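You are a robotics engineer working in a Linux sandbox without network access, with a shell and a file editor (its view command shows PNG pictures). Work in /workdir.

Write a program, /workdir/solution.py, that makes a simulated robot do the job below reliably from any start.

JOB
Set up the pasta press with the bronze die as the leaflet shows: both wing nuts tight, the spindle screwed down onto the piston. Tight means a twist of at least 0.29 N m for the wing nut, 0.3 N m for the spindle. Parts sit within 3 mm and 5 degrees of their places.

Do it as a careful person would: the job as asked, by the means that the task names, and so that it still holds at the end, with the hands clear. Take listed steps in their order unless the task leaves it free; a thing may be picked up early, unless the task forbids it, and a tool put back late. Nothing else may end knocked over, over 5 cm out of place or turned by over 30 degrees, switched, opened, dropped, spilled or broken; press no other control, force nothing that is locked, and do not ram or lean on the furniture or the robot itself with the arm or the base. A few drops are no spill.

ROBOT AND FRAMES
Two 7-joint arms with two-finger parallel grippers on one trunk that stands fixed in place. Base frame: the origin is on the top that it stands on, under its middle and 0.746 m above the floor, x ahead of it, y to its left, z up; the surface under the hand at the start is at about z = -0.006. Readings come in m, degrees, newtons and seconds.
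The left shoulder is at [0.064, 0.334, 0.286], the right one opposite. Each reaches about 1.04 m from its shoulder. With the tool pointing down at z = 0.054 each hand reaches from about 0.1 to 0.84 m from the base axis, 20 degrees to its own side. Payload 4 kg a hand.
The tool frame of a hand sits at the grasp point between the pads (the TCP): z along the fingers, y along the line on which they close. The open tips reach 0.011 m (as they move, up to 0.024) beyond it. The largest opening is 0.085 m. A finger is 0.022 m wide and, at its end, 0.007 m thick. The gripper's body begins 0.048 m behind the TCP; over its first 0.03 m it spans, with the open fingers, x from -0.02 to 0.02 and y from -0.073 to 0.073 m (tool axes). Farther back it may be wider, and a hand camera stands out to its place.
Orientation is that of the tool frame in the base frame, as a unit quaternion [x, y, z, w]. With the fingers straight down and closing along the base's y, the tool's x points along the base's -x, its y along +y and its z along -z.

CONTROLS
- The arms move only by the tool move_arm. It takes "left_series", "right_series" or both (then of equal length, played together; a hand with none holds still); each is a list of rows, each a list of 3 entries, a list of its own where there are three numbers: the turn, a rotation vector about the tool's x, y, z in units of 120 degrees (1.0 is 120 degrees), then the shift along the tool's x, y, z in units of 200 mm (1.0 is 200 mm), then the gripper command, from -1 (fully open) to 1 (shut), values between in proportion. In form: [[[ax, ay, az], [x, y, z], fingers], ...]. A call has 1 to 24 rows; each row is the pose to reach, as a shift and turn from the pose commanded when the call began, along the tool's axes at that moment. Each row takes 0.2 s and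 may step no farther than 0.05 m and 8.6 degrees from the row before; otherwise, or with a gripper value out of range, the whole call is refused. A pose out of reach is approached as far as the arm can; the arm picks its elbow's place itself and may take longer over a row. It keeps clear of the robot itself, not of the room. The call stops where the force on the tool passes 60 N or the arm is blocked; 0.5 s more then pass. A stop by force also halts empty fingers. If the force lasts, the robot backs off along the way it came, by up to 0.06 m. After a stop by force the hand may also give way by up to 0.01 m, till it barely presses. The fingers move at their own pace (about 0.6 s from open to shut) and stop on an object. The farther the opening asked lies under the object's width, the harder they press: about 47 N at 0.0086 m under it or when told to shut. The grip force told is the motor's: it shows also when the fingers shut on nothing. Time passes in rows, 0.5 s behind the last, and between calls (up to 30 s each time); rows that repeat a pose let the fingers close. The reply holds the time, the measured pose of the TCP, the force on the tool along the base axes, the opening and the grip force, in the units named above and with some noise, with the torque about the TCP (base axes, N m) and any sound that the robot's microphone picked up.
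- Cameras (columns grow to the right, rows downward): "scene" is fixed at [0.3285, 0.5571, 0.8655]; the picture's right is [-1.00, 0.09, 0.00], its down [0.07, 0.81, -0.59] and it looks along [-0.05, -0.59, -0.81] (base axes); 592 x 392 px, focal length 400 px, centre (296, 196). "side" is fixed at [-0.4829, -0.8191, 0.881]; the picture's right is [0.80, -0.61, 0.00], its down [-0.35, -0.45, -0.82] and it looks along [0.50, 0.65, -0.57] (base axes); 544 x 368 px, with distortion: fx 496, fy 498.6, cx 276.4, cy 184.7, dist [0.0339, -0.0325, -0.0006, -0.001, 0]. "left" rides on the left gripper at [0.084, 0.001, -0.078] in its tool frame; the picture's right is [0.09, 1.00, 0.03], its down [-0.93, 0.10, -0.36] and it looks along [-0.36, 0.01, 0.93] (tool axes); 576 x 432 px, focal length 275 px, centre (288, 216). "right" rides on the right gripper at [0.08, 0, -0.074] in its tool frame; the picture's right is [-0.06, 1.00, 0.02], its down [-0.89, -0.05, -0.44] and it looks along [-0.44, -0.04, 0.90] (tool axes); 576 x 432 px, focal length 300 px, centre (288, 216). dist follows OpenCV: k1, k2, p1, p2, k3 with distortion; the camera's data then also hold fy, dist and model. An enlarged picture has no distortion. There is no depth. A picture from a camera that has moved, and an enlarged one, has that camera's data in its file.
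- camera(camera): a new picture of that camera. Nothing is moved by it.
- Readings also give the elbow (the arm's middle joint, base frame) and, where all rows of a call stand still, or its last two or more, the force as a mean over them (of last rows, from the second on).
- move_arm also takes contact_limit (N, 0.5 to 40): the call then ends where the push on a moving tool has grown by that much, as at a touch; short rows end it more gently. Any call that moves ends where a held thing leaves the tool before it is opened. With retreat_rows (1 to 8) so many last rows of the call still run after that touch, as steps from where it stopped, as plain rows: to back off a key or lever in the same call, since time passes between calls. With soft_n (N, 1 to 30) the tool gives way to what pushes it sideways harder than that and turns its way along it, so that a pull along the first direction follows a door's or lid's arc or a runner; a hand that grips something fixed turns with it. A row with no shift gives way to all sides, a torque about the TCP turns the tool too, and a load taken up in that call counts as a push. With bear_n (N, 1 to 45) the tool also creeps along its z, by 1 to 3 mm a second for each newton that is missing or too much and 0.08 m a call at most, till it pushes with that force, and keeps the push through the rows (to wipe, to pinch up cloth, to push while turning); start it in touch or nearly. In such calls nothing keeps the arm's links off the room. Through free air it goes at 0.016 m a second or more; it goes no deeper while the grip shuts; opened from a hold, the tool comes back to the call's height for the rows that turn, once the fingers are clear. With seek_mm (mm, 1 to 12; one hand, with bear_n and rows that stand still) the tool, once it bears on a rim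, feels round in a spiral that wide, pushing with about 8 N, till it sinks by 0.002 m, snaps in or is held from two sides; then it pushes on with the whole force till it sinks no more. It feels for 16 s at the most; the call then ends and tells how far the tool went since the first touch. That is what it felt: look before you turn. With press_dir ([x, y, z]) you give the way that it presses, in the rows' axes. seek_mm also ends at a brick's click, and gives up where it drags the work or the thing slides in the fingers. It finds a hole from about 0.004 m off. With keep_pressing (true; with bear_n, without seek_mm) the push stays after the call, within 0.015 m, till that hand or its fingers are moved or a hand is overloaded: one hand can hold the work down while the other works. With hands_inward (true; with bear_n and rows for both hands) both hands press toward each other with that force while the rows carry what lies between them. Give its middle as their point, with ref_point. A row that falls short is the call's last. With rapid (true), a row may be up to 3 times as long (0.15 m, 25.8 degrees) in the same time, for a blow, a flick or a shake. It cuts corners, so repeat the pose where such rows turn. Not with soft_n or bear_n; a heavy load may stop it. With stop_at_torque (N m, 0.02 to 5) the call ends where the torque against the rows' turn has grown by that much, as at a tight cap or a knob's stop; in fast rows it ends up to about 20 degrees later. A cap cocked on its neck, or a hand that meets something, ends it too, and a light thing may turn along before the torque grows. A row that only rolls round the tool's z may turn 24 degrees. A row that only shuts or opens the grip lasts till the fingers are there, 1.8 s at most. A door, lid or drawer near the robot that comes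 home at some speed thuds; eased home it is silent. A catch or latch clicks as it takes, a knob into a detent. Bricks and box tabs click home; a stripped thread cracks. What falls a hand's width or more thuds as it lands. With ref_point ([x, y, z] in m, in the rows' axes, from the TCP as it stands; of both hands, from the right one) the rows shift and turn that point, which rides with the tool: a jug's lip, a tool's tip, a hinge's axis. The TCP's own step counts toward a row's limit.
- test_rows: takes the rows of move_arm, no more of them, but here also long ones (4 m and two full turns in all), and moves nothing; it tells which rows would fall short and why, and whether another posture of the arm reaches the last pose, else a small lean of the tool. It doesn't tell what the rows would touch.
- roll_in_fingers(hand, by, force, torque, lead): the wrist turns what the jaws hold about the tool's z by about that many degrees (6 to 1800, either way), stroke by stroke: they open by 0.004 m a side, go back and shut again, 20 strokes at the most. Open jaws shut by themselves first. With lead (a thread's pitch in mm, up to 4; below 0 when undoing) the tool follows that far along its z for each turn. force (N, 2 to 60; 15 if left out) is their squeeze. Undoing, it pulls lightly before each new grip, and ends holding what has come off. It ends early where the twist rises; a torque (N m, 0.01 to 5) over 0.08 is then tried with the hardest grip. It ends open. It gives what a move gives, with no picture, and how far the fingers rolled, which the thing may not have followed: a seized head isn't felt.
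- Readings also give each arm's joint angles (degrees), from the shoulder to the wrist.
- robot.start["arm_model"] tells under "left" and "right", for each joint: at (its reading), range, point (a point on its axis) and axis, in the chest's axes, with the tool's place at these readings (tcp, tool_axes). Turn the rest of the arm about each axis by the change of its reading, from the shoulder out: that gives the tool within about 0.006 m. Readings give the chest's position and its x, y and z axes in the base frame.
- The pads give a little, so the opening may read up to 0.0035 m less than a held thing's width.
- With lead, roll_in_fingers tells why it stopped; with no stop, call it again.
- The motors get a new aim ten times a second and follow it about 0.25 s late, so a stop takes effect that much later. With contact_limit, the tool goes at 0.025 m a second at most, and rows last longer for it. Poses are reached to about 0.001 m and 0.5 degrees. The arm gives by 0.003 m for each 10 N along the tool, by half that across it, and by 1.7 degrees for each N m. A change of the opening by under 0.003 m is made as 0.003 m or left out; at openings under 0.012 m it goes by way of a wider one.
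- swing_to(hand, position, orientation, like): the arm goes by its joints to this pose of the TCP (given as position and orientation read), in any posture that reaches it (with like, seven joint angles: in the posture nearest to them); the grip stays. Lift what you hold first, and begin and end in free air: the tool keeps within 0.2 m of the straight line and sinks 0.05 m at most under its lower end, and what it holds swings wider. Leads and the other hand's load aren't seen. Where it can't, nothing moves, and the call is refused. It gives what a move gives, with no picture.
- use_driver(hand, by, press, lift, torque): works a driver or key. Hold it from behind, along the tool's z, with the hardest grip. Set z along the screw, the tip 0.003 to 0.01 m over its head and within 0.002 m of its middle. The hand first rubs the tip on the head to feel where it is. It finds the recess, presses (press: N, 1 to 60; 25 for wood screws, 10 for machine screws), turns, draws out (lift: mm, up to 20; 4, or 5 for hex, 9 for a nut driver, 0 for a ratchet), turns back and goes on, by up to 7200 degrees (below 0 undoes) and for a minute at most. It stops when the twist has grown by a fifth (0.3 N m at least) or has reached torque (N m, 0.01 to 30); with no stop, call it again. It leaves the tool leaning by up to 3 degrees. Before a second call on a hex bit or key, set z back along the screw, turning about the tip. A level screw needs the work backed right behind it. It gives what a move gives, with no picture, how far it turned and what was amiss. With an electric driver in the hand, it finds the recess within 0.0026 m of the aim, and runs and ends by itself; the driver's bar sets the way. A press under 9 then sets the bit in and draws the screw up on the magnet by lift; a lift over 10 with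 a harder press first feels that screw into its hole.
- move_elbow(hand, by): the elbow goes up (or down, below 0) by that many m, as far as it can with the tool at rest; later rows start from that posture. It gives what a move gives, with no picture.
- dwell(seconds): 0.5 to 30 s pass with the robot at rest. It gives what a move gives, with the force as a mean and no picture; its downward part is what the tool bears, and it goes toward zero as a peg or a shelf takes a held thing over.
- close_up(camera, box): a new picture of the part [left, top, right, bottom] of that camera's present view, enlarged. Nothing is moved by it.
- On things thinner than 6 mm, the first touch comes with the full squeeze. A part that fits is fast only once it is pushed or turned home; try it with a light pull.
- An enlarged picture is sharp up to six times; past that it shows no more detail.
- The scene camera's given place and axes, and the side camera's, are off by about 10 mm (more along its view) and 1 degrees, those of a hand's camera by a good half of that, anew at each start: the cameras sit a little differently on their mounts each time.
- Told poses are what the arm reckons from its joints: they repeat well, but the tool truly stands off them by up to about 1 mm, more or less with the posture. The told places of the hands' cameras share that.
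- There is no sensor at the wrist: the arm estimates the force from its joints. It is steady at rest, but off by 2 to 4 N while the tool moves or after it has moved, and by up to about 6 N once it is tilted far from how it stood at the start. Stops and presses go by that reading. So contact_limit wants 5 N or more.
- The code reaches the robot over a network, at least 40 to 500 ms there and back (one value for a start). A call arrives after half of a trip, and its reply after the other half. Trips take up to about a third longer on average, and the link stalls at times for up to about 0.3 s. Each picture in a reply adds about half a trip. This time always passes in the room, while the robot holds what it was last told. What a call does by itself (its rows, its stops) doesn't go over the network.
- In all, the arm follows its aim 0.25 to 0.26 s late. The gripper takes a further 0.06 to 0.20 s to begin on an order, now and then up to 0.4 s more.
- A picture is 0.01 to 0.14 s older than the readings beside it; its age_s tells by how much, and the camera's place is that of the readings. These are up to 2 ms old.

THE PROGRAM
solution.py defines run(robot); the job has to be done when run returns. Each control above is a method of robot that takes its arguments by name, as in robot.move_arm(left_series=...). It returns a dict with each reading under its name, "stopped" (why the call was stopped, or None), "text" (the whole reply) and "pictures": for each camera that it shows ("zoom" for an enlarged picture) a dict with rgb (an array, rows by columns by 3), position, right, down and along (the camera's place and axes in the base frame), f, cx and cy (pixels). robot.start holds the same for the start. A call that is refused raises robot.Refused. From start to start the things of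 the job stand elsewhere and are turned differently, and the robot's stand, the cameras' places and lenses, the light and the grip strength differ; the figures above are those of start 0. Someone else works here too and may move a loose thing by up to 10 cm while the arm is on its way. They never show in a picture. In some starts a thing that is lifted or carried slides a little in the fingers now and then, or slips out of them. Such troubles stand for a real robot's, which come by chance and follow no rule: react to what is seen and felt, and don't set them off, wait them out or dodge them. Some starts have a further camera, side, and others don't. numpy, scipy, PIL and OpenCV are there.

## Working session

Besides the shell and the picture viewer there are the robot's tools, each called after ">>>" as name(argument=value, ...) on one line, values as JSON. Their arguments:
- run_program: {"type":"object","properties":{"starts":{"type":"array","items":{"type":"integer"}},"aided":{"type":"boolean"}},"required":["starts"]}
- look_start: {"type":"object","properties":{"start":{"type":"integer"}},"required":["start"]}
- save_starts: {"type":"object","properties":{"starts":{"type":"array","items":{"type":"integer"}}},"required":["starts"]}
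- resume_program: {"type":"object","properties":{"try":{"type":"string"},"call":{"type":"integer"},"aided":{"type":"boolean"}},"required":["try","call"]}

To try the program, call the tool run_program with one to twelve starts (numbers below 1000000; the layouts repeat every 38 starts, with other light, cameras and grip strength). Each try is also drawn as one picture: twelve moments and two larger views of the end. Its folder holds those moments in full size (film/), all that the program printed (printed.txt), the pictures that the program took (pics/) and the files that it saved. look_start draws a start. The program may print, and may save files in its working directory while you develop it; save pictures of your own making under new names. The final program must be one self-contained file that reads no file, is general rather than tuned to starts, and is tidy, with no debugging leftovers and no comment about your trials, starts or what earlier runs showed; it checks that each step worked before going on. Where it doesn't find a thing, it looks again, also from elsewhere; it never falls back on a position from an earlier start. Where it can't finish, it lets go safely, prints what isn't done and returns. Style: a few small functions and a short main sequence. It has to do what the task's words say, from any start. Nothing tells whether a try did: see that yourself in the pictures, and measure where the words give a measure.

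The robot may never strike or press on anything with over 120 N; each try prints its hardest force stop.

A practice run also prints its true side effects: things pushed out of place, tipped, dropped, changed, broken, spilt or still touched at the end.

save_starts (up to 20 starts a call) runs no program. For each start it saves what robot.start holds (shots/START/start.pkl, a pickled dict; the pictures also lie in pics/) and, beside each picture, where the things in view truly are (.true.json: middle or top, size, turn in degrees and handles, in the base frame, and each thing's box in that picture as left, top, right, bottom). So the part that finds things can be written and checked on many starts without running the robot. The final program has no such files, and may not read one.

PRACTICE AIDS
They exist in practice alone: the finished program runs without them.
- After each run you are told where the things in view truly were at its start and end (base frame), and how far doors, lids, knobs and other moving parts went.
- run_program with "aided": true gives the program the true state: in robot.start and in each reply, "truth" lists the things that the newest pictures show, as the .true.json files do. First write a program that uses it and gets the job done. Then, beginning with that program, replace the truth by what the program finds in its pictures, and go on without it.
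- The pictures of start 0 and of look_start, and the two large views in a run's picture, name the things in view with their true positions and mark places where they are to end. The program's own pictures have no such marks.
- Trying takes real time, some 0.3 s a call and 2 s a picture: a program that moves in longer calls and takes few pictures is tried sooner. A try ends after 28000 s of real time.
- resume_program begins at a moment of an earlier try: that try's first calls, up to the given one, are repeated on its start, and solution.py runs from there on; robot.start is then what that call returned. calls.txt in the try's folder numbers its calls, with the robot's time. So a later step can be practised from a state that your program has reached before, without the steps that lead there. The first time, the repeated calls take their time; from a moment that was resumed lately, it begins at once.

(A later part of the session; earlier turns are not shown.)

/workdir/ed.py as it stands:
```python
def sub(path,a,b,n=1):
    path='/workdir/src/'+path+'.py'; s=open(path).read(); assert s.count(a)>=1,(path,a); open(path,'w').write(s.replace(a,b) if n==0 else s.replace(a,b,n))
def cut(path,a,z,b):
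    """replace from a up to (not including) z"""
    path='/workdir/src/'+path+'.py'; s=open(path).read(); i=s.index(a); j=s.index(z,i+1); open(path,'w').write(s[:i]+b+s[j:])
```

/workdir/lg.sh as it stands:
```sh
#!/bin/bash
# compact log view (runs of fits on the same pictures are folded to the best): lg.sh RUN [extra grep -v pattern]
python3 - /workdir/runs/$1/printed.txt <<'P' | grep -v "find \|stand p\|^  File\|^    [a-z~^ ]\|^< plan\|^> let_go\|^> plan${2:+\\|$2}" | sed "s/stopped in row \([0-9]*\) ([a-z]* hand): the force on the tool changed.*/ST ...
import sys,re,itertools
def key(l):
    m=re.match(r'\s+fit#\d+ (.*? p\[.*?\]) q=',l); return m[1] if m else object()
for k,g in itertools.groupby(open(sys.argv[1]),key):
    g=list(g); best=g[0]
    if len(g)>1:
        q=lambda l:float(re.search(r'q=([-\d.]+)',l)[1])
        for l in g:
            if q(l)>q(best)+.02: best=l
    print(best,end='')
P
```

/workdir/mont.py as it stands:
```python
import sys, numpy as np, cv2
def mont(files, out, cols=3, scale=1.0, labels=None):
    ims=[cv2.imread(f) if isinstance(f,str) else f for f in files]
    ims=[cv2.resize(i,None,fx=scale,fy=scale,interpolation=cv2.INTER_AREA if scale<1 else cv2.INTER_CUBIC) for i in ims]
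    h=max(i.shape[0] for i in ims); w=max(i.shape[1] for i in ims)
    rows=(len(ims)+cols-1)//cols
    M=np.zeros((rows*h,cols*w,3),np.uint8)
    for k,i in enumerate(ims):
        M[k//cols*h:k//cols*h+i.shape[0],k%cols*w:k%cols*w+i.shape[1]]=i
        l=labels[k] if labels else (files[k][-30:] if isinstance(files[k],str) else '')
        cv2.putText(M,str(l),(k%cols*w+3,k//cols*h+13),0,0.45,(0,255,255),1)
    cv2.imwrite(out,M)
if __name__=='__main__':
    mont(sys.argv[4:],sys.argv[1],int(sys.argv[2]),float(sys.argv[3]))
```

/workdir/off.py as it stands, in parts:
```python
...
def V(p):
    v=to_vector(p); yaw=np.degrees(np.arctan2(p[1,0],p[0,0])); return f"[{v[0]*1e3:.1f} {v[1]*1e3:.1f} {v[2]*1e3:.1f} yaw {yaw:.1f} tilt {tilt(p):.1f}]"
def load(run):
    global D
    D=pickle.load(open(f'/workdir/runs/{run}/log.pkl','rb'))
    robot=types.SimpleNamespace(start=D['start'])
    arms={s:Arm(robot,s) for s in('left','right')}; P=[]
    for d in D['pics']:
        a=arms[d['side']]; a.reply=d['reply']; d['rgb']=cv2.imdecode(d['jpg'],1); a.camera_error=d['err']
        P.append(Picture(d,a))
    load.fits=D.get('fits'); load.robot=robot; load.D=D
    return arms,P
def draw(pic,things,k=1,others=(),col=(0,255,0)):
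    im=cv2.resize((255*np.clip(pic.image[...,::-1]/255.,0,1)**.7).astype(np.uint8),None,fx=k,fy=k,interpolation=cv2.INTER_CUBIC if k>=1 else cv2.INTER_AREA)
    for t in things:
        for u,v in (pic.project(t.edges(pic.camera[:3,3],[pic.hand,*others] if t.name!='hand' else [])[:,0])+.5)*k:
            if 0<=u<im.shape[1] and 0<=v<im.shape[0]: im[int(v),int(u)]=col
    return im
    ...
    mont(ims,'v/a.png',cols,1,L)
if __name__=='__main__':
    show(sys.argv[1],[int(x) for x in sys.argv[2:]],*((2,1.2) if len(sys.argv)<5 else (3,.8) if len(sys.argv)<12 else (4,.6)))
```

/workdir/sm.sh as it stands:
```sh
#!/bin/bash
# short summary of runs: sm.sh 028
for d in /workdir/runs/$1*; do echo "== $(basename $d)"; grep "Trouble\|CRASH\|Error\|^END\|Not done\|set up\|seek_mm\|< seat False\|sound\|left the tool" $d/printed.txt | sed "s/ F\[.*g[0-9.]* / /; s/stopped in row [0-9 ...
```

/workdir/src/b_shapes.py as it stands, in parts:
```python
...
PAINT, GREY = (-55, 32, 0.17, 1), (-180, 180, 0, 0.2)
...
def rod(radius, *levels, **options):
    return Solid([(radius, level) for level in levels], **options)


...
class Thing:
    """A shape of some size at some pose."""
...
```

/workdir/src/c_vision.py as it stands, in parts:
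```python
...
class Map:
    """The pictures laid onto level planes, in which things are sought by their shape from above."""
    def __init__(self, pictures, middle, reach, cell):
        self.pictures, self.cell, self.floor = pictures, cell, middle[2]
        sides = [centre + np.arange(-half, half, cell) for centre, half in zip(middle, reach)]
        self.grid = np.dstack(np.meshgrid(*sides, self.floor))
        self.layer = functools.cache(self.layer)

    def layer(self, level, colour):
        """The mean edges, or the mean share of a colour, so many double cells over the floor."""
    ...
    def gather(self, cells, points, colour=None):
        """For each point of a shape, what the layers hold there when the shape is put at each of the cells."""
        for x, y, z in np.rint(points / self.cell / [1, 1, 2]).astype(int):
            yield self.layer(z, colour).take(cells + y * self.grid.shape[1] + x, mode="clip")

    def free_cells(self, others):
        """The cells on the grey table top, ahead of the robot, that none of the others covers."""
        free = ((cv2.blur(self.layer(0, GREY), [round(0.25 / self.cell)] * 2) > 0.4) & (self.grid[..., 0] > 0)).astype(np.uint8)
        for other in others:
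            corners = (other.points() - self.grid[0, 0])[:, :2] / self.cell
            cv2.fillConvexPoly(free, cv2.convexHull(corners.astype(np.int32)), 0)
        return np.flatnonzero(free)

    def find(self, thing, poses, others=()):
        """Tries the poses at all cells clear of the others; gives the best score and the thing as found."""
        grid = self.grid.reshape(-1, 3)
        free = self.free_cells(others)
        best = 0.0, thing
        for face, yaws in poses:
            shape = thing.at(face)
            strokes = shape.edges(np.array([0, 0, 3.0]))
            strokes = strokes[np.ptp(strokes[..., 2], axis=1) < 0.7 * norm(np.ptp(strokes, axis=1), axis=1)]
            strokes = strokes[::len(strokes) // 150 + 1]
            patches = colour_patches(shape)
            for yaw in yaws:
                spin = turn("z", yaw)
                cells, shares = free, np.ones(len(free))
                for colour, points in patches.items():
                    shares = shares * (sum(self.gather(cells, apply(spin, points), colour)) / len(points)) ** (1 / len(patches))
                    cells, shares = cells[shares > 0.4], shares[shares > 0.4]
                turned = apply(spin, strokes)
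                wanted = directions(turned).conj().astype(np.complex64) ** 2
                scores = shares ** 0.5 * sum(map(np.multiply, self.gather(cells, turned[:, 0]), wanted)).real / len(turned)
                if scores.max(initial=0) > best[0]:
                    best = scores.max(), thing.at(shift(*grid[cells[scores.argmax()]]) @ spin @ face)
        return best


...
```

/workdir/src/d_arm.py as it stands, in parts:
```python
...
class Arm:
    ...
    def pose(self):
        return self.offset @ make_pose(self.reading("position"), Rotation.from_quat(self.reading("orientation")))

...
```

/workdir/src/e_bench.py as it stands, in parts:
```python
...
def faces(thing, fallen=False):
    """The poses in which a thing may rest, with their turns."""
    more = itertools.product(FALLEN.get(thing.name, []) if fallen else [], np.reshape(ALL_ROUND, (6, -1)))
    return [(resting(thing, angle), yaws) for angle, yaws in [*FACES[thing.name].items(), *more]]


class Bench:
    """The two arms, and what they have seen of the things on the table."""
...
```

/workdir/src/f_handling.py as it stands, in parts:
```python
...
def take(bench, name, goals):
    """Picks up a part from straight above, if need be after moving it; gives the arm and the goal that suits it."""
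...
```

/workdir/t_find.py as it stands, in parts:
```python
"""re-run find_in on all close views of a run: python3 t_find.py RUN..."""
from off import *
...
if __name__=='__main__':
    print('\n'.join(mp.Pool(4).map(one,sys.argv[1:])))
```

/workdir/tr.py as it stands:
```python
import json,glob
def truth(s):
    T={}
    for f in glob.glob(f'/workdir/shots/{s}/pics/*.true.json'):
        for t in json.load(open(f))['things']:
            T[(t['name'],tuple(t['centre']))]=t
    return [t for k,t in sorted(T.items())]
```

```bash
cd /workdir; for r in 040_start1 040_start15 040_start0 029_start1 032_start15; do echo == $r; grep "find leaflet" runs/$r/printed.txt | head -8; done; grep -v "find leaflet" runs/040_start1/printed.txt | grep "find " | head -9; ./sm.sh 040_start1 | head -40
```

```text
== 040_start1
   find leaflet 0.43 [257.2 43.0 -1.0 yaw -14.0 tilt 0.0] 4.8s
   find leaflet 0.46 [247.2 33.0 -1.0 yaw -14.0 tilt 0.0] 0.5s
   find leaflet 0.46 [243.2 35.0 -1.0 yaw -14.0 tilt 0.0] 0.8s
   find leaflet 0.45 [503.2 -37.0 -1.0 yaw -12.0 tilt 0.0] 1.4s
   find leaflet 0.44 [503.2 -33.0 -1.0 yaw -12.0 tilt 0.0] 0.6s
   find leaflet 0.44 [503.2 -31.0 -1.0 yaw -12.0 tilt 0.0] 1.1s
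   find leaflet 0.41 [505.2 -25.0 -1.0 yaw -12.0 tilt 0.0] 1.9s
   find leaflet 0.39 [503.2 -25.0 -1.0 yaw -12.0 tilt 0.0] 1.0s
== 040_start15
   find leaflet 0.39 [521.6 -90.1 -5.5 yaw 2.0 tilt 0.0] 3.0s
   find leaflet 0.42 [393.6 -166.1 -5.5 yaw -6.0 tilt 0.0] 0.7s
   find leaflet 0.51 [387.6 -166.1 -5.5 yaw -2.0 tilt 0.0] 1.0s
   find leaflet 0.50 [383.6 -154.1 -5.5 yaw 0.0 tilt 0.0] 1.7s
   find leaflet 0.46 [379.6 -162.1 -5.5 yaw 2.0 tilt 0.0] 0.9s
   find leaflet 0.45 [519.6 -76.1 -5.5 yaw 2.0 tilt 0.0] 0.9s
   find leaflet 0.42 [519.6 -72.1 -5.5 yaw 2.0 tilt 0.0] 1.6s
   find leaflet 0.35 [381.6 -172.1 -5.5 yaw 2.0 tilt 0.0] 1.4s
== 040_start0
   find leaflet 0.45 [499.2 51.7 -6.2 yaw -10.0 tilt 0.0] 3.5s
   find leaflet 0.47 [499.2 55.7 -6.2 yaw -10.0 tilt 0.0] 1.1s
   find leaflet 0.42 [499.2 59.7 -6.2 yaw -10.0 tilt 0.0] 1.2s
   find leaflet 0.41 [497.2 57.7 -6.2 yaw -10.0 tilt 0.0] 2.2s
   find leaflet 0.38 [497.2 59.7 -6.2 yaw -10.0 tilt 0.0] 1.6s
   find leaflet 0.37 [211.2 171.7 -6.2 yaw -6.0 tilt 0.0] 1.5s
   find leaflet 0.33 [213.2 177.7 -6.2 yaw -6.0 tilt 0.0] 2.6s
   find leaflet 0.36 [499.2 61.7 -6.2 yaw -10.0 tilt 0.0] 1.4s
== 029_start1
   find leaflet 0.29 [497.9 -57.5 -0.0 yaw -10.0 tilt 0.0] 37.8s
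   find leaflet 0.30 [501.9 -49.5 -0.0 yaw -12.0 tilt 0.0] 12.2s
   find leaflet 0.35 [501.9 -43.5 -0.0 yaw -12.0 tilt 0.0] 12.6s
   find leaflet 0.37 [503.9 -39.5 -0.0 yaw -12.0 tilt 0.0] 9.3s
   find leaflet 0.42 [501.9 -33.5 -0.0 yaw -10.0 tilt 0.0] 4.1s
   find leaflet 0.44 [501.9 -27.5 -0.0 yaw -10.0 tilt 0.0] 2.6s
   find leaflet 0.41 [505.9 -23.5 -0.0 yaw -12.0 tilt 0.0] 5.4s
   find leaflet 0.36 [505.9 -19.5 -0.0 yaw -12.0 tilt 0.0] 2.6s
== 032_start15
   find leaflet 0.32 [521.6 -100.1 -5.4 yaw 2.0 tilt 0.0] 16.3s
   find leaflet 0.33 [519.6 -94.1 -5.4 yaw 2.0 tilt 0.0] 6.9s
   find leaflet 0.37 [523.6 -90.1 -5.4 yaw 2.0 tilt 0.0] 5.5s
   find leaflet 0.43 [521.6 -84.1 -5.4 yaw 2.0 tilt 0.0] 5.6s
   find leaflet 0.47 [519.6 -78.1 -5.4 yaw 2.0 tilt 0.0] 2.5s
   find leaflet 0.46 [519.6 -74.1 -5.4 yaw 2.0 tilt 0.0] 1.5s
   find leaflet 0.39 [519.6 -70.1 -5.4 yaw 2.0 tilt 0.0] 3.0s
   find leaflet 0.28 [513.6 -70.1 -5.4 yaw 0.0 tilt 0.0] 1.3s
   find stand 0.68 [272.0 -76.0 0.0 yaw 84.0 tilt 0.0] 0.2s
   find block 0.86 [275.2 -359.0 -1.0 yaw 84.0 tilt 0.0] 1.6s
   find barrel 0.67 [397.2 245.0 -1.0 yaw 0.0 tilt 0.0] 1.6s
   find yoke 0.69 [45.2 -137.0 -1.0 yaw 172.0 tilt 0.0] 0.8s
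   find bronze die 0.88 [415.2 -81.0 -1.0 yaw 0.0 tilt 0.0] 0.4s
   find spindle 0.63 [383.2 -299.0 -1.0 yaw 88.0 tilt 0.0] 2.8s
   find piston 0.71 [155.2 -77.0 -1.0 yaw 0.0 tilt 0.0] 0.0s
   find steel die 0.34 [483.2 -217.0 -1.0 yaw 0.0 tilt 0.0] 0.0s
   find wing nut 0.24 [255.6 -462.7 -1.0 yaw 4.0 tilt 0.0] 0.3s
== 040_start1
Trouble: the bronze die is no longer where it was
Trouble: the bronze die cannot be gripped
   c488 t955 r {} [491.2 0.3 64.3 yaw 30.3 tilt 179.5] left the tool; the commanded pose is now the 
Trouble: the right arm stopped:  the held thing left the tool; the commanded pose is now the measured one
   c598 t1202 l {} [492.2 -1.0 66.1 yaw -30.4 tilt 179.7] left the tool; the commanded pose is now the  
Trouble: the left arm stopped:  the held thing left the tool; the commanded pose is now the measured one
   c698 t1428 r {} [490.5 -0.6 66.8 yaw 30.0 tilt 179.6] left the tool; the commanded pose is now the 
Trouble: the right arm stopped:  the held thing left the tool; the commanded pose is now the measured one
   c795 t1633 l {} [492.2 -0.3 66.4 yaw -45.2 tilt 179.5] left the tool; the commanded pose is now the  
Trouble: the left arm stopped:  the held thing left the tool; the commanded pose is now the measured one
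Not done: put in the bronze die; put on the barrel; push in the piston; put on the yoke; start the first wing nut; run down the first wing nut; start 
END c800 t1642 r1785 cpu683 mem258


== 040_start13
Trouble: the yoke is no longer where it was
The press is set up.
END c855 t1542 r1467 cpu132 mem269
5.93 2.69 1.01 0.43 5.68 2.74 0.84 0.40 -0.24 0.46 0.09 12.98 4.27 1.33 0.84 
bronze die [ 0.4 -0.4 51.6] 0.1;barrel [ 0.7 -0.3 56.8] 0.2;piston [ -1.1 -0.9 108.4] 0.0;yoke [ 0.3 -0.8 132.6] 0.2;wing nut [ 55.9 -0.3 144.6] 0.0;wing nut [-56. -0.9 144.8] 0.0;spindle [ 0.2 -0.8 145.4] 0.0;
== 040_start14
Trouble: the spindle is no longer where it was
The press is set up.
END c895 t1781 r1719 cpu182 mem277
6.27 2.70 0.56 6.04 2.78 1.01 0.47 -0.42 0.39 -0.02 10.78 3.76 1.42 0.71 
bronze die [ 0.2 -0.3 50.9] 0.2;barrel [-0.9 -0. 56. ] 0.1;piston [ 1.3 -0.8 108.3] 0.4;yoke [ -0.1 -0.4 132.2] 0.3;wing nut [ 56.1 0. 144.6] 0.0;wing nut [-56.3 -0.3 144.1] 0.0;spindle [ -0.2 -0.3 145. ] 0.0;
== 040_start15
Trouble: the wing nut was not found
Trouble: the bronze die cannot be gripped
Trouble: the bronze die was not found
Trouble: the bronze die was not found
Trouble: the bronze die was not found
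Trouble: the bronze die was not found
Trouble: the bronze die was not found
Not done: put in the bronze die; put on the barrel; push in the piston; put on the yoke; start the first wing nut; run down the first wing nut; start 
END c1072 t1520 r1340 cpu271 mem776
```

```bash
cd /workdir; cat > /tmp/m.py <<'E'
import sys; sys.path.insert(0,'/workdir')
from off import *
ims=[]
for r in ('040_start1','040_start15'):
    arms,P=load(r)
    ims+=[draw(P[k],[],.6) for k in range(16,24)]
mont(ims,'v/a.png',4,1,[str(i) for i in range(16)])
E
python3 /tmp/m.py
```

```text
(no output)
```

View /workdir/v/a.png

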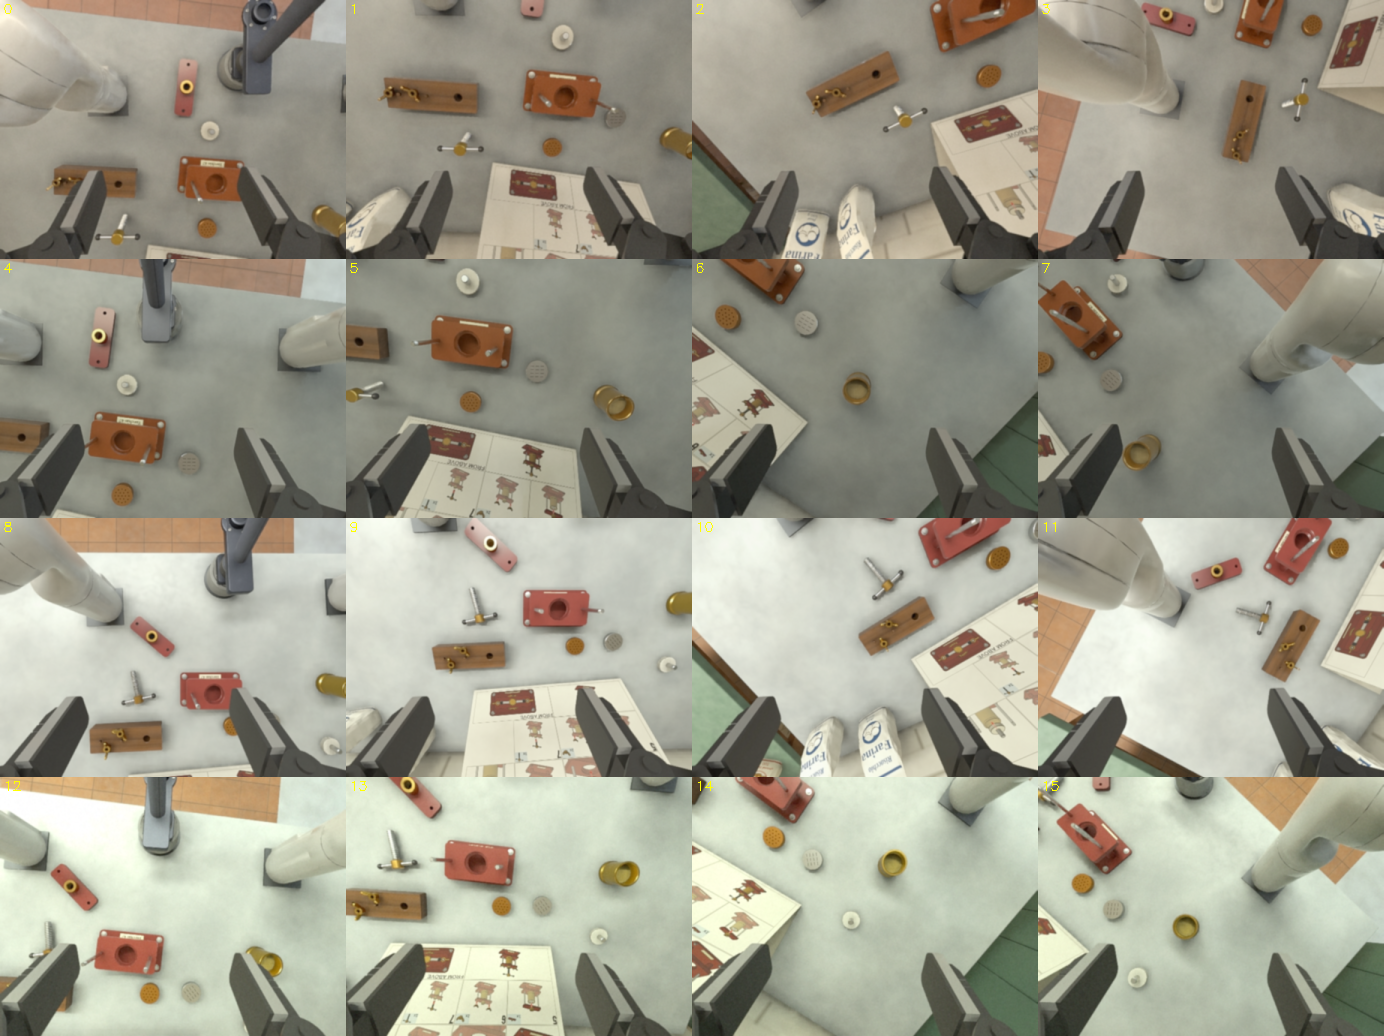

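```bash
cd /workdir
python3 - <<'E'
from ed import *
sub('c_vision','< 0.7 * norm(np.ptp','< 0.9 * norm(np.ptp')
E
cat > t_stock.py <<'E'
from off import *
import multiprocessing as mp, os
def one(run):
    try: arms,P=load(run)
    except Exception as e: return run+' none'
    S=load.D['snap']
    if not S: return run+' none'
    s=S[min(S)]
    b=Bench.__new__(Bench); b.fixed,b.built,old=([Thing(*t) for t in s[k]] for k in('fixed','built','loose')); b.stand=b.fixed[0]; b.loose=[]
    for a,r in zip(('left','right'),s['arms']): arms[a].camera_error=r[0]
    table=Map(P[16:24],b.stand.pose[:3,3],(0.36,0.6),0.002)
    sheets = [Thing("leaflet", size=size) for size in np.arange(0.93, 1.15, 0.03)]
    R=[table.find(s, faces(s), [b.stand]) for s in sheets]
    sc,best=max(R,key=lambda f:f[0])
    R2=[table.find(s, faces(s), [b.stand,Thing('x',best.pose,solids=[rod(60,0,1)])]) for s in sheets]
    sc2,best2=max(R2,key=lambda f:f[0])
    return f"{run} {sc:.2f} s{best.size:.2f} {V(inv(b.table.pose)@best.pose)} | second {sc2:.2f} {V(inv(b.table.pose)@best2.pose)}"
if __name__=='__main__':
    print('\n'.join(mp.Pool(4).map(one,[os.path.basename(x) for x in sys.argv[1:]])))
E
nproc; export OMP_NUM_THREADS=1; time python3 t_stock.py runs/040* runs/032* runs/031* runs/029_start{7,8,10}
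```

```text
2
Still running in the background as job /tmp/bash_jobs.1000/1408cc54a8cd (pid 10503).
```

```bash
cat /tmp/bash_jobs.1000/1408cc54a8cd/stdout /tmp/bash_jobs.1000/1408cc54a8cd/stderr; ps aux --sort=-%cpu | head; free -m
```

```text
2
USER       PID %CPU %MEM    VSZ   RSS TTY      STAT START   TIME COMMAND
root         1  0.3  0.3  66024 13792 ?        S<Ll Jan04   2:00 /process_api --firecracker-init --addr 0.0.0.0:2024 --max-ws-buffer-size 32768 --block-local-connections --log-vsock-port 5002 --control-vsock-port 5001 --listen-vsock-port 2024 --tcp-readiness-only --auth-required
root        46  0.0  0.0      0     0 ?        SN   Jan04   0:06 [khugepaged]
               total        used        free      shared  buff/cache   available
Mem:            3983        3679         390          13          74         303
Swap:              0           0           0
```

```bash
cd /workdir; kill -- -$(cat /tmp/bash_jobs.1000/1408cc54a8cd/pid); sleep 1
python3 - <<'E'
s=open('off.py').read()
s=s.replace("def load(run):","def load(run,only=None):").replace("    for d in D['pics']:\n","    for i,d in enumerate(D['pics']):\n        if only is not None and i not in only: P.append(None); continue\n")
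open('off.py','w').write(s)
s=open('t_stock.py').read()
s=s.replace("load(run)","load(run,range(16,24))").replace("print('\\n'.join(mp.Pool(4).map(one,[os.path.basename(x) for x in sys.argv[1:]])))","for r in mp.Pool(2,maxtasksperchild=1).imap(one,[os.path.basename(x) for x in sys.argv[1:]]): print(r,flush=True)")
open('t_stock.py','w').write(s)
s=open('t_find.py').read().replace("Pool(4)","Pool(2,maxtasksperchild=1)").replace("map(one,sys.argv[1:])","map(one,sys.argv[1:],1)"); open('t_find.py','w').write(s)
from ed import *
sub('c_vision','''        self.layer = functools.cache(self.layer)
''','''        self.layers = {}
''')
sub('c_vision','''            yield self.layer(z, colour).take(''','''            if (z, colour) not in self.layers:
                self.layers[z, colour] = self.layer(z, colour)
            yield self.layers[z, colour].take(''')
sub('c_vision','''        self.layers = {}
''','''        self.layers = {}
        self.on_table = (cv2.blur(self.layer(0, GREY), [round(0.25 / cell)] * 2) > 0.4) & (self.grid[..., 0] > 0)
''')
sub('c_vision','''        free = ((cv2.blur(self.layer(0, GREY), [round(0.25 / self.cell)] * 2) > 0.4) & (self.grid[..., 0] > 0)).astype(np.uint8)
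''','''        free = self.on_table.astype(np.uint8)
''')
E
export OMP_NUM_THREADS=1; time python3 t_stock.py runs/040* runs/032* runs/031* runs/029_start{7,8,10}
```

```text
040_start0 0.48 s0.96 [245.1 21.0 0.0 yaw -4.2 tilt 0.0] | second 0.24 [-26.2 -137.4 0.0 yaw 9.8 tilt 0.0]
040_start1 0.45 s1.08 [218.2 66.9 0.0 yaw -4.1 tilt 0.0] | second 0.30 [-39.0 104.5 0.0 yaw -8.1 tilt 0.0]
040_start13 0.44 s0.99 [241.8 35.3 0.0 yaw -3.7 tilt 0.0] | second 0.26 [54.8 -137.7 0.0 yaw -1.7 tilt 0.0]
040_start14 0.44 s1.02 [229.5 79.0 0.0 yaw 5.2 tilt 0.0] | second 0.24 [-55.2 107.0 0.0 yaw 1.2 tilt 0.0]
040_start15 0.47 s1.08 [216.6 -7.8 0.0 yaw 4.7 tilt 0.0] | second 0.31 [83.7 -118.2 0.0 yaw 2.7 tilt 0.0]
040_start2 0.44 s1.02 [179.7 55.0 0.0 yaw 2.5 tilt 0.0] | second 0.29 [-56.2 63.6 0.0 yaw 6.5 tilt 0.0]
040_start4 0.44 s0.99 [226.1 -79.0 0.0 yaw 4.8 tilt 0.0] | second 0.25 [52.8 -219.7 0.0 yaw 22.8 tilt 0.0]
040_start6 0.45 s0.99 [222.3 80.9 0.0 yaw -2.9 tilt 0.0] | second 0.26 [-40.9 102.2 0.0 yaw -6.9 tilt 0.0]
032_start12 0.50 s1.02 [243.8 99.8 0.0 yaw -3.0 tilt 0.0] | second 0.27 [-46.1 106.8 0.0 yaw -1.0 tilt 0.0]
032_start13 0.44 s0.99 [241.8 35.5 0.0 yaw -3.6 tilt 0.0] | second 0.26 [-46.5 85.7 0.0 yaw -3.6 tilt 0.0]
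032_start14 0.43 s1.02 [229.5 79.0 0.0 yaw 5.2 tilt 0.0] | second 0.24 [-53.4 104.9 0.0 yaw 3.2 tilt 0.0]
032_start15 0.47 s1.05 [216.8 -11.4 0.0 yaw 4.8 tilt 0.0] | second 0.30 [78.5 -90.3 0.0 yaw 0.8 tilt 0.0]
032_start16 0.45 s1.11 [214.9 64.3 0.0 yaw 1.3 tilt 0.0] | second 0.27 [85.4 -118.6 0.0 yaw 9.3 tilt 0.0]
032_start17 0.46 s1.02 [197.3 82.9 0.0 yaw -12.9 tilt 0.0] | second 0.28 [50.8 -74.8 0.0 yaw -4.9 tilt 0.0]
032_start18 0.41 s1.14 [211.5 15.8 0.0 yaw -4.1 tilt 0.0] | second 0.25 [-36.5 80.7 0.0 yaw -8.1 tilt 0.0]
032_start19 0.50 s1.11 [176.8 46.5 0.0 yaw -1.1 tilt 0.0] | second 0.27 [-56.7 63.1 0.0 yaw 2.9 tilt 0.0]
031_start11 0.40 s1.08 [226.7 -40.0 0.0 yaw -5.0 tilt 0.0] | second 0.26 [-45.8 101.2 0.0 yaw -1.0 tilt 0.0]
031_start12 0.49 s1.02 [243.5 100.4 0.0 yaw -2.8 tilt 0.0] | second 0.27 [-53.2 -81.2 0.0 yaw -4.8 tilt 0.0]
031_start13 0.43 s1.02 [243.9 36.9 0.0 yaw -5.8 tilt 0.0] | second 0.26 [74.3 -73.7 0.0 yaw -3.8 tilt 0.0]
031_start3 0.47 s1.11 [235.6 -80.2 0.0 yaw -1.6 tilt 0.0] | second 0.32 [94.1 -96.1 0.0 yaw -1.6 tilt 0.0]
031_start5 0.44 s0.99 [238.2 -90.3 0.0 yaw -2.6 tilt 0.0] | second 0.33 [62.3 -178.6 0.0 yaw -0.6 tilt 0.0]
031_start9 0.45 s1.02 [203.1 70.7 0.0 yaw -5.2 tilt 0.0] | second 0.30 [-37.1 83.5 0.0 yaw -7.2 tilt 0.0]
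029_start7 0.44 s1.11 [225.8 13.1 0.0 yaw -0.1 tilt 0.0] | second 0.26 [-20.5 82.3 0.0 yaw -10.1 tilt 0.0]
029_start8 0.47 s1.14 [230.9 77.9 0.0 yaw -2.0 tilt 0.0] | second 0.28 [-49.1 83.8 0.0 yaw -2.0 tilt 0.0]
029_start10 0.53 s1.02 [238.1 -99.2 0.0 yaw 1.2 tilt 0.0] | second 0.27 [-51.8 87.0 0.0 yaw 1.2 tilt 0.0]
real	3m59.846s
user	6m53.732s
sys	0m45.648s
```

```bash
cd /workdir; ./lg.sh 040_start1 | grep -n "left the tool" | head; ./lg.sh 040_start1 | grep -B14 -A6 "c598 " | cut -c1-160; ls runs/040_start1 | head -20
```

```text
145: c488 t955 r {} [491.2 0.3 64.3 y30.3 t179.5] F[-2.7, 0.7, 0.4] T[0.12, -0.49, -0.09] w41.1 g0.0 stopped in row 4 (right hand): the held thing left the tool; the commande
147:Trouble: the right arm stopped: stopped in row 4 (right hand): the held thing left the tool; the commanded pose is now the measured one
187: c598 t1202 l {} [492.2 -1.0 66.1 y-30.4 t179.7] F[-0.4, -0.7, 0.4] T[0.04, -0.06, 0.01] w41.1 g0.0 stopped in row 5 (left hand): the held thing left the tool; the comman
189:Trouble: the left arm stopped: stopped in row 5 (left hand): the held thing left the tool; the commanded pose is now the measured one
227: c698 t1428 r {} [490.5 -0.6 66.8 y30.0 t179.6] F[-2.7, -0.3, -0.6] T[0.15, -0.43, -0.12] w41.1 g0.1 stopped in row 5 (right hand): the held thing left the tool; the comm
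229:Trouble: the right arm stopped: stopped in row 5 (right hand): the held thing left the tool; the commanded pose is now the measured one
267: c795 t1633 l {} [492.2 -0.3 66.4 y-45.2 t179.5] F[-0.5, -0.6, -0.8] T[-0.04, -0.04, -0.07] w41.1 g0.0 stopped in row 5 (left hand): the held thing left the tool; the com
269:Trouble: the left arm stopped: stopped in row 5 (left hand): the held thing left the tool; the commanded pose is now the measured one
 fit#173 bronze die p[106] q=0.96 [489.6 -0.1 -2.3 y0.1 t0.3] moved [-1.5 0.6 0.2]
 fit#174 bronze die p[107] q=0.95 [489.8 0.1 -2.1 y0.1 t0.3] moved [0.1 0.1 0.2]
 c569 t1138 r cl [490.4 -0.8 27.1 y30.4 t179.8] F[-2.4, -0.2, 1.8] T[0.19, -0.29, 0.08] w63.3 g0.0 
 fit#175 bronze die p[108] q=0.93 [489.6 -0.7 38.5 y0.1 t0.2] moved [ 0.1 -0.3 0.3]
> put_down c572 t1142 r1248 [490.0 0.0 -1.0 y15.0 t0.0]
 fit#178 bronze die p[109] q=0.91 [489.5 -0.4 24.0 y14.9 t0.2] moved [-0.1 -0. -0.4]
 fit#181 bronze die p[110] q=0.94 [489.8 -0.1 4.5 y14.8 t0.2] moved [0.4 0.3 0.6]
 c578 t1148 r cl [490.8 -0.6 27.0 y44.8 t179.9] F[-0.7, 0.7, -1.7] T[0.02, -0.18, -0.01] w50.7 g40.8 STOP10
< let_go bronze die[490.7 0.7 -1.6 y14.8 t0.2]
 SHORT c584 right want [380.0 -531.0 380.0 y90.0 t180.0] is [382.9 -532.6 379.5 y90.2 t179.9] q[-39. 10. -8. 82. 1. 88. 121.] model[-32. 9. 0. 83. -0. 88. 122.]
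> pick c588 t1187 r1307 bronze die[490.7 0.7 -1.6 y14.8 t0.2] grasp left w51 [0.0 -0.0 27.1 y-45.0 t180.0]
 fit#184 bronze die p[111] q=0.96 [491.5 -0.5 -2.0 y14.8 t0.2] moved [ 0.8 -1.2 -0.4]
 fit#185 bronze die p[112] q=0.95 [491.3 -0.4 -2.3 y14.8 t0.2] moved [-0.2 0.1 -0.3]
 c596 t1199 l cl [491.7 -0.7 25.5 y-30.4 t179.7] F[-0.5, -0.2, 1.8] T[-0.02, 0.12, 0.08] w63.3 g0.1 
 c598 t1202 l {} [492.2 -1.0 66.1 y-30.4 t179.7] F[-0.4, -0.7, 0.4] T[0.04, -0.06, 0.01] w41.1 g0.0 stopped in row 5 (left hand): the held thing left the tool; 
 SHORT c598 left want [491.7 -0.7 65.8 y-30.4 t179.7] is [492.2 -1.0 66.1 y-30.4 t179.7] q[42. 46. 8. 84. -8. 50. -1.] model[37. 46. 0. 84. -0. 50. -7.] F[-0.4 
Trouble: the left arm stopped: stopped in row 5 (left hand): the held thing left the tool; the commanded pose is now the measured one
> recover c598 t1202 r1316 
 fit#186 bronze die p[113, 114] q=0.96 [490.3 0.8 -1.3 y0.0 t0.0] moved [ 0. -0. -0.3]
> install c612 t1223 r1328 bronze die
> pick c617 t1259 r1384 bronze die[490.3 0.8 -1.3 y0.0 t0.0] grasp left w51 [0.0 -0.0 27.1 y-30.0 t180.0]
 fit#187 bronze die p[115] q=0.95 [490.9 0.5 -1.6 y0.0 t0.0] moved [ 0.7 -0.4 -0.4]
 fit#188 bronze die p[116] q=0.95 [490.9 0.6 -2.1 y0.0 t0.0] moved [-0.1 0.1 -0.4]
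 c626 t1271 l cl [490.7 0.2 24.7 y-30.0 t179.8] F[-0.7, 0.3, 1.5] T[-0.07, 0.06, 0.1] w63.3 g0.1 
calls.txt
film
film.png
log.pkl
pics
printed.txt
solution.py
```

```bash
cd /workdir; ./lg.sh 040_start2 | grep -B12 -A14 "cannot be gripped" | cut -c1-170;  grep "wing nut" runs/040_start2/printed.txt | head -40 | cut -c1-140
```

```text
 fit#224 yoke p[77, 78] q=0.88 [297.9 14.9 122.9 y-86.4 t0.2] moved [-0.1 -0.1 0.2]
 fit#227 wing nut p[77, 78] q=0.81 [294.3 70.8 135.7 y-152.8 t0.0] moved [-0.1 -0.1 0.6]
< gauge 0.00081
> wind c440 t685 r648 wing nut[294.3 70.8 135.7 y-152.8 t0.0] 103.78323 15 0.40000
 c446 t702 l cl [294.2 70.8 164.0 y27.1 t179.6] F[-0.3, 0.1, 0.9] T[-0.05, -0.03, 0.0] w29.1 g0.0 
 c448 t707 l b0.4} [294.6 70.7 163.5 y-77.0 t179.8] F[0.0, -1.2, 5.4] T[0.09, -0.05, 0.12] w16.8 g57.1 
< wind False
> gauge c450 t709 r666 wing nut[294.3 70.8 135.3 y102.9 t0.0]
 fit#242 yoke p[79, 80] q=0.88 [298.3 14.9 123.6 y-86.4 t0.3] moved [ 0.4 -0.1 0.7]
 fit#245 wing nut p[79, 80] q=0.84 [294.6 70.7 135.8 y102.6 t0.0] moved [ 0.3 -0.2 0.4]
< gauge 0.00014
> install c461 t723 r683 wing nut -1
Trouble: the wing nut cannot be gripped
> recover c461 t723 r689 
 fit#260 wing nut p[81, 82] q=0.72 [431.1 -353.4 25.1 y48.0 t0.0] moved [-0.3 0.3 0.5]
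> install c473 t749 r709 wing nut -1
> pick c474 t749 r711 wing nut[431.1 -353.4 25.1 y48.0 t0.0] grasp right w41 [-0.0 -0.0 33.5 y-90.0 t180.0]
 fit#263 wing nut p[83] q=0.87 [431.2 -353.6 25.3 y48.1 t0.0] moved [ 0.1 -0.2 0.2]
 fit#266 wing nut p[84] q=0.88 [431.4 -354.0 25.7 y48.2 t0.0] moved [ 0.2 -0.3 0.3]
 c482 t762 r cl [430.7 -352.3 59.7 y-41.9 t179.8] F[0.7, 0.1, 1.5] T[-0.09, 0.26, 0.16] w53.2 g0.1 
 c483 t763 r cl [430.8 -352.3 58.7 y-41.9 t179.9] F[1.7, -0.9, 0.9] T[0.09, 0.42, 0.18] w53.2 g0.0 
 fit#269 wing nut p[85] q=0.86 [431.5 -353.2 65.7 y48.3 t0.2] moved [0.5 0.3 0.1]
> seat c486 t766 r726 [301.5 -41.5 143.2 y-86.5 t0.0]
 fit#278 wing nut p[86] q=0.84 [301.4 -41.4 168.6 y-86.4 t0.2] moved [-0.2 -0.1 -0.6]
 fit#287 wing nut p[87] q=0.84 [301.8 -41.2 149.2 y-86.6 t0.1] moved [0.3 0.5 0.6]
 c496 t785 r cl [301.7 -40.9 175.8 y-176.6 t179.9] F[1.8, -0.2, 0.9] T[0.12, 0.28, 0.03] w42.0 g57.5 STOP9
 c497 t790 r {'bear_n': 9, 'stop_at_torque': 0.4} [300.5 -40.9 175.1 y-5.8 t179.9] F[-0.2, -1.7, 6.6] T[0.06, 0.27, 0.01] w42.0 g57.3 
   find wing nut 0.56 [424.2 -364.1 -9.5 yaw 48.0 tilt 0.0] 0.8s
   find wing nut 0.30 [412.6 -354.3 -0.9 yaw 48.0 tilt 90.0] 0.3s
   find wing nut 0.33 [417.8 -364.1 -0.9 yaw 84.0 tilt 90.0] 0.1s
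   find wing nut 0.22 [417.9 -366.7 -0.9 yaw 120.0 tilt 90.0] 0.1s
   find wing nut 0.26 [448.2 -365.8 -0.9 yaw -138.0 tilt 90.0] 0.1s
   find wing nut 0.28 [416.7 -332.8 -0.9 yaw -66.0 tilt 90.0] 0.1s
   find wing nut 0.25 [414.1 -330.8 -0.9 yaw -60.0 tilt 90.0] 0.1s
   find wing nut 0.71 [428.6 -288.8 24.6 yaw 152.0 tilt 0.0] 0.9s
   fit#6 wing nut p[24, 25] q=0.80 [430.0 -288.2 25.0 yaw 148.7 tilt 0.0] moved [1.5 0.6 0.4] s=1.001
   fit#7 wing nut p[24, 25] q=0.78 [430.0 -288.2 24.9 yaw 148.8 tilt 0.0] moved [1.5 0.6 0.4] s=1.001
   fit#8 wing nut p[24, 25] q=0.80 [430.0 -288.2 25.0 yaw 148.7 tilt 0.0] moved [1.5 0.6 0.4] s=1.001
   fit#9 wing nut p[24, 25] q=0.00 [424.1 -362.7 -9.5 yaw 48.0 tilt 0.0] moved [-0.1  1.3 -0. ] s=1.001
   fit#10 wing nut p[24, 25] q=0.00 [423.4 -363.4 -9.0 yaw 56.1 tilt 0.0] moved [-0.8  0.7  0.5] s=1.001
   fit#11 wing nut p[24, 25] q=0.00 [424.8 -363.1 -9.4 yaw 45.5 tilt 0.0] moved [0.6 0.9 0. ] s=1.001
   fit#12 wing nut p[26] q=0.00 [424.2 -364.1 -9.5 yaw 48.0 tilt 0.0] moved [0. 0. 0.] s=1.001
   fit#13 wing nut p[26] q=0.85 [423.7 -366.1 -9.2 yaw 46.3 tilt 0.0] moved [-0.5 -2.1  0.2] s=1.001
   fit#14 wing nut p[26] q=0.00 [424.2 -364.1 -9.5 yaw 39.0 tilt 0.0] moved [0. 0. 0.] s=1.001
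   find wing nut 0.56 [424.2 -364.1 -9.5 yaw 48.0 tilt 0.0] 0.3s
   find wing nut 0.30 [412.6 -354.3 -0.9 yaw 48.0 tilt 90.0] 0.1s
   find wing nut 0.33 [417.8 -364.1 -0.9 yaw 84.0 tilt 90.0] 0.1s
   find wing nut 0.22 [417.9 -366.7 -0.9 yaw 120.0 tilt 90.0] 0.1s
   find wing nut 0.26 [448.2 -365.8 -0.9 yaw -138.0 tilt 90.0] 0.1s
   find wing nut 0.28 [416.7 -332.8 -0.9 yaw -66.0 tilt 90.0] 0.1s
   find wing nut 0.25 [414.1 -330.8 -0.9 yaw -60.0 tilt 90.0] 0.1s
   find wing nut 0.65 [430.7 -353.1 24.6 yaw 48.0 tilt 0.0] 0.4s
   fit#15 wing nut p[24, 25] q=0.75 [431.2 -353.4 24.8 yaw 48.1 tilt 0.0] moved [ 0.4 -0.2  0.2] s=1.001
   fit#16 wing nut p[24, 25] q=0.74 [431.2 -353.4 24.7 yaw 48.1 tilt 0.0] moved [ 0.4 -0.2  0.1] s=1.001
   fit#17 wing nut p[24, 25] q=0.75 [431.2 -353.4 24.7 yaw 48.0 tilt 0.0] moved [ 0.4 -0.2  0.1] s=1.001
   fit#18 wing nut p[24, 25] q=0.00 [424.1 -362.7 -9.5 yaw 48.0 tilt 0.0] moved [-0.1  1.3 -0. ] s=1.001
   fit#19 wing nut p[24, 25] q=0.00 [423.4 -363.4 -9.0 yaw 56.1 tilt 0.0] moved [-0.8  0.7  0.5] s=1.001
   fit#20 wing nut p[24, 25] q=0.00 [424.8 -363.1 -9.4 yaw 45.5 tilt 0.0] moved [0.6 0.9 0. ] s=1.001
   fit#21 wing nut p[27] q=0.00 [424.2 -364.1 -9.5 yaw 48.0 tilt 0.0] moved [0. 0. 0.] s=1.001
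   fit#22 wing nut p[27] q=0.83 [423.7 -366.1 -9.2 yaw 46.6 tilt 0.0] moved [-0.5 -2.   0.2] s=1.001
   fit#23 wing nut p[27] q=0.00 [424.2 -364.1 -9.5 yaw 39.0 tilt 0.0] moved [0. 0. 0.] s=1.001
> install c302 t404 r379  wing nut 1
> pick c303 t404 r381  wing nut[430.0 -288.2 25.0 yaw 148.7 tilt 0.0] grasp right w41 [-0.0 -0.0 33.5 yaw -90.0 tilt 180.0]
   fit#145 wing nut p[65] q=0.87 [430.1 -288.0 25.2 yaw 148.8 tilt 0.0] moved [0.1 0.2 0.3] s=1.001
   fit#146 wing nut p[65] q=0.87 [430.1 -288.0 25.2 yaw 148.9 tilt 0.0] moved [0.1 0.2 0.3] s=1.001
   fit#147 wing nut p[65] q=0.87 [430.1 -288.0 25.2 yaw 148.8 tilt 0.0] moved [0.1 0.2 0.2] s=1.001
   fit#148 wing nut p[66] q=0.87 [430.2 -288.2 25.5 yaw 148.9 tilt 0.0] moved [ 0.1 -0.2  0.3] s=1.001
```

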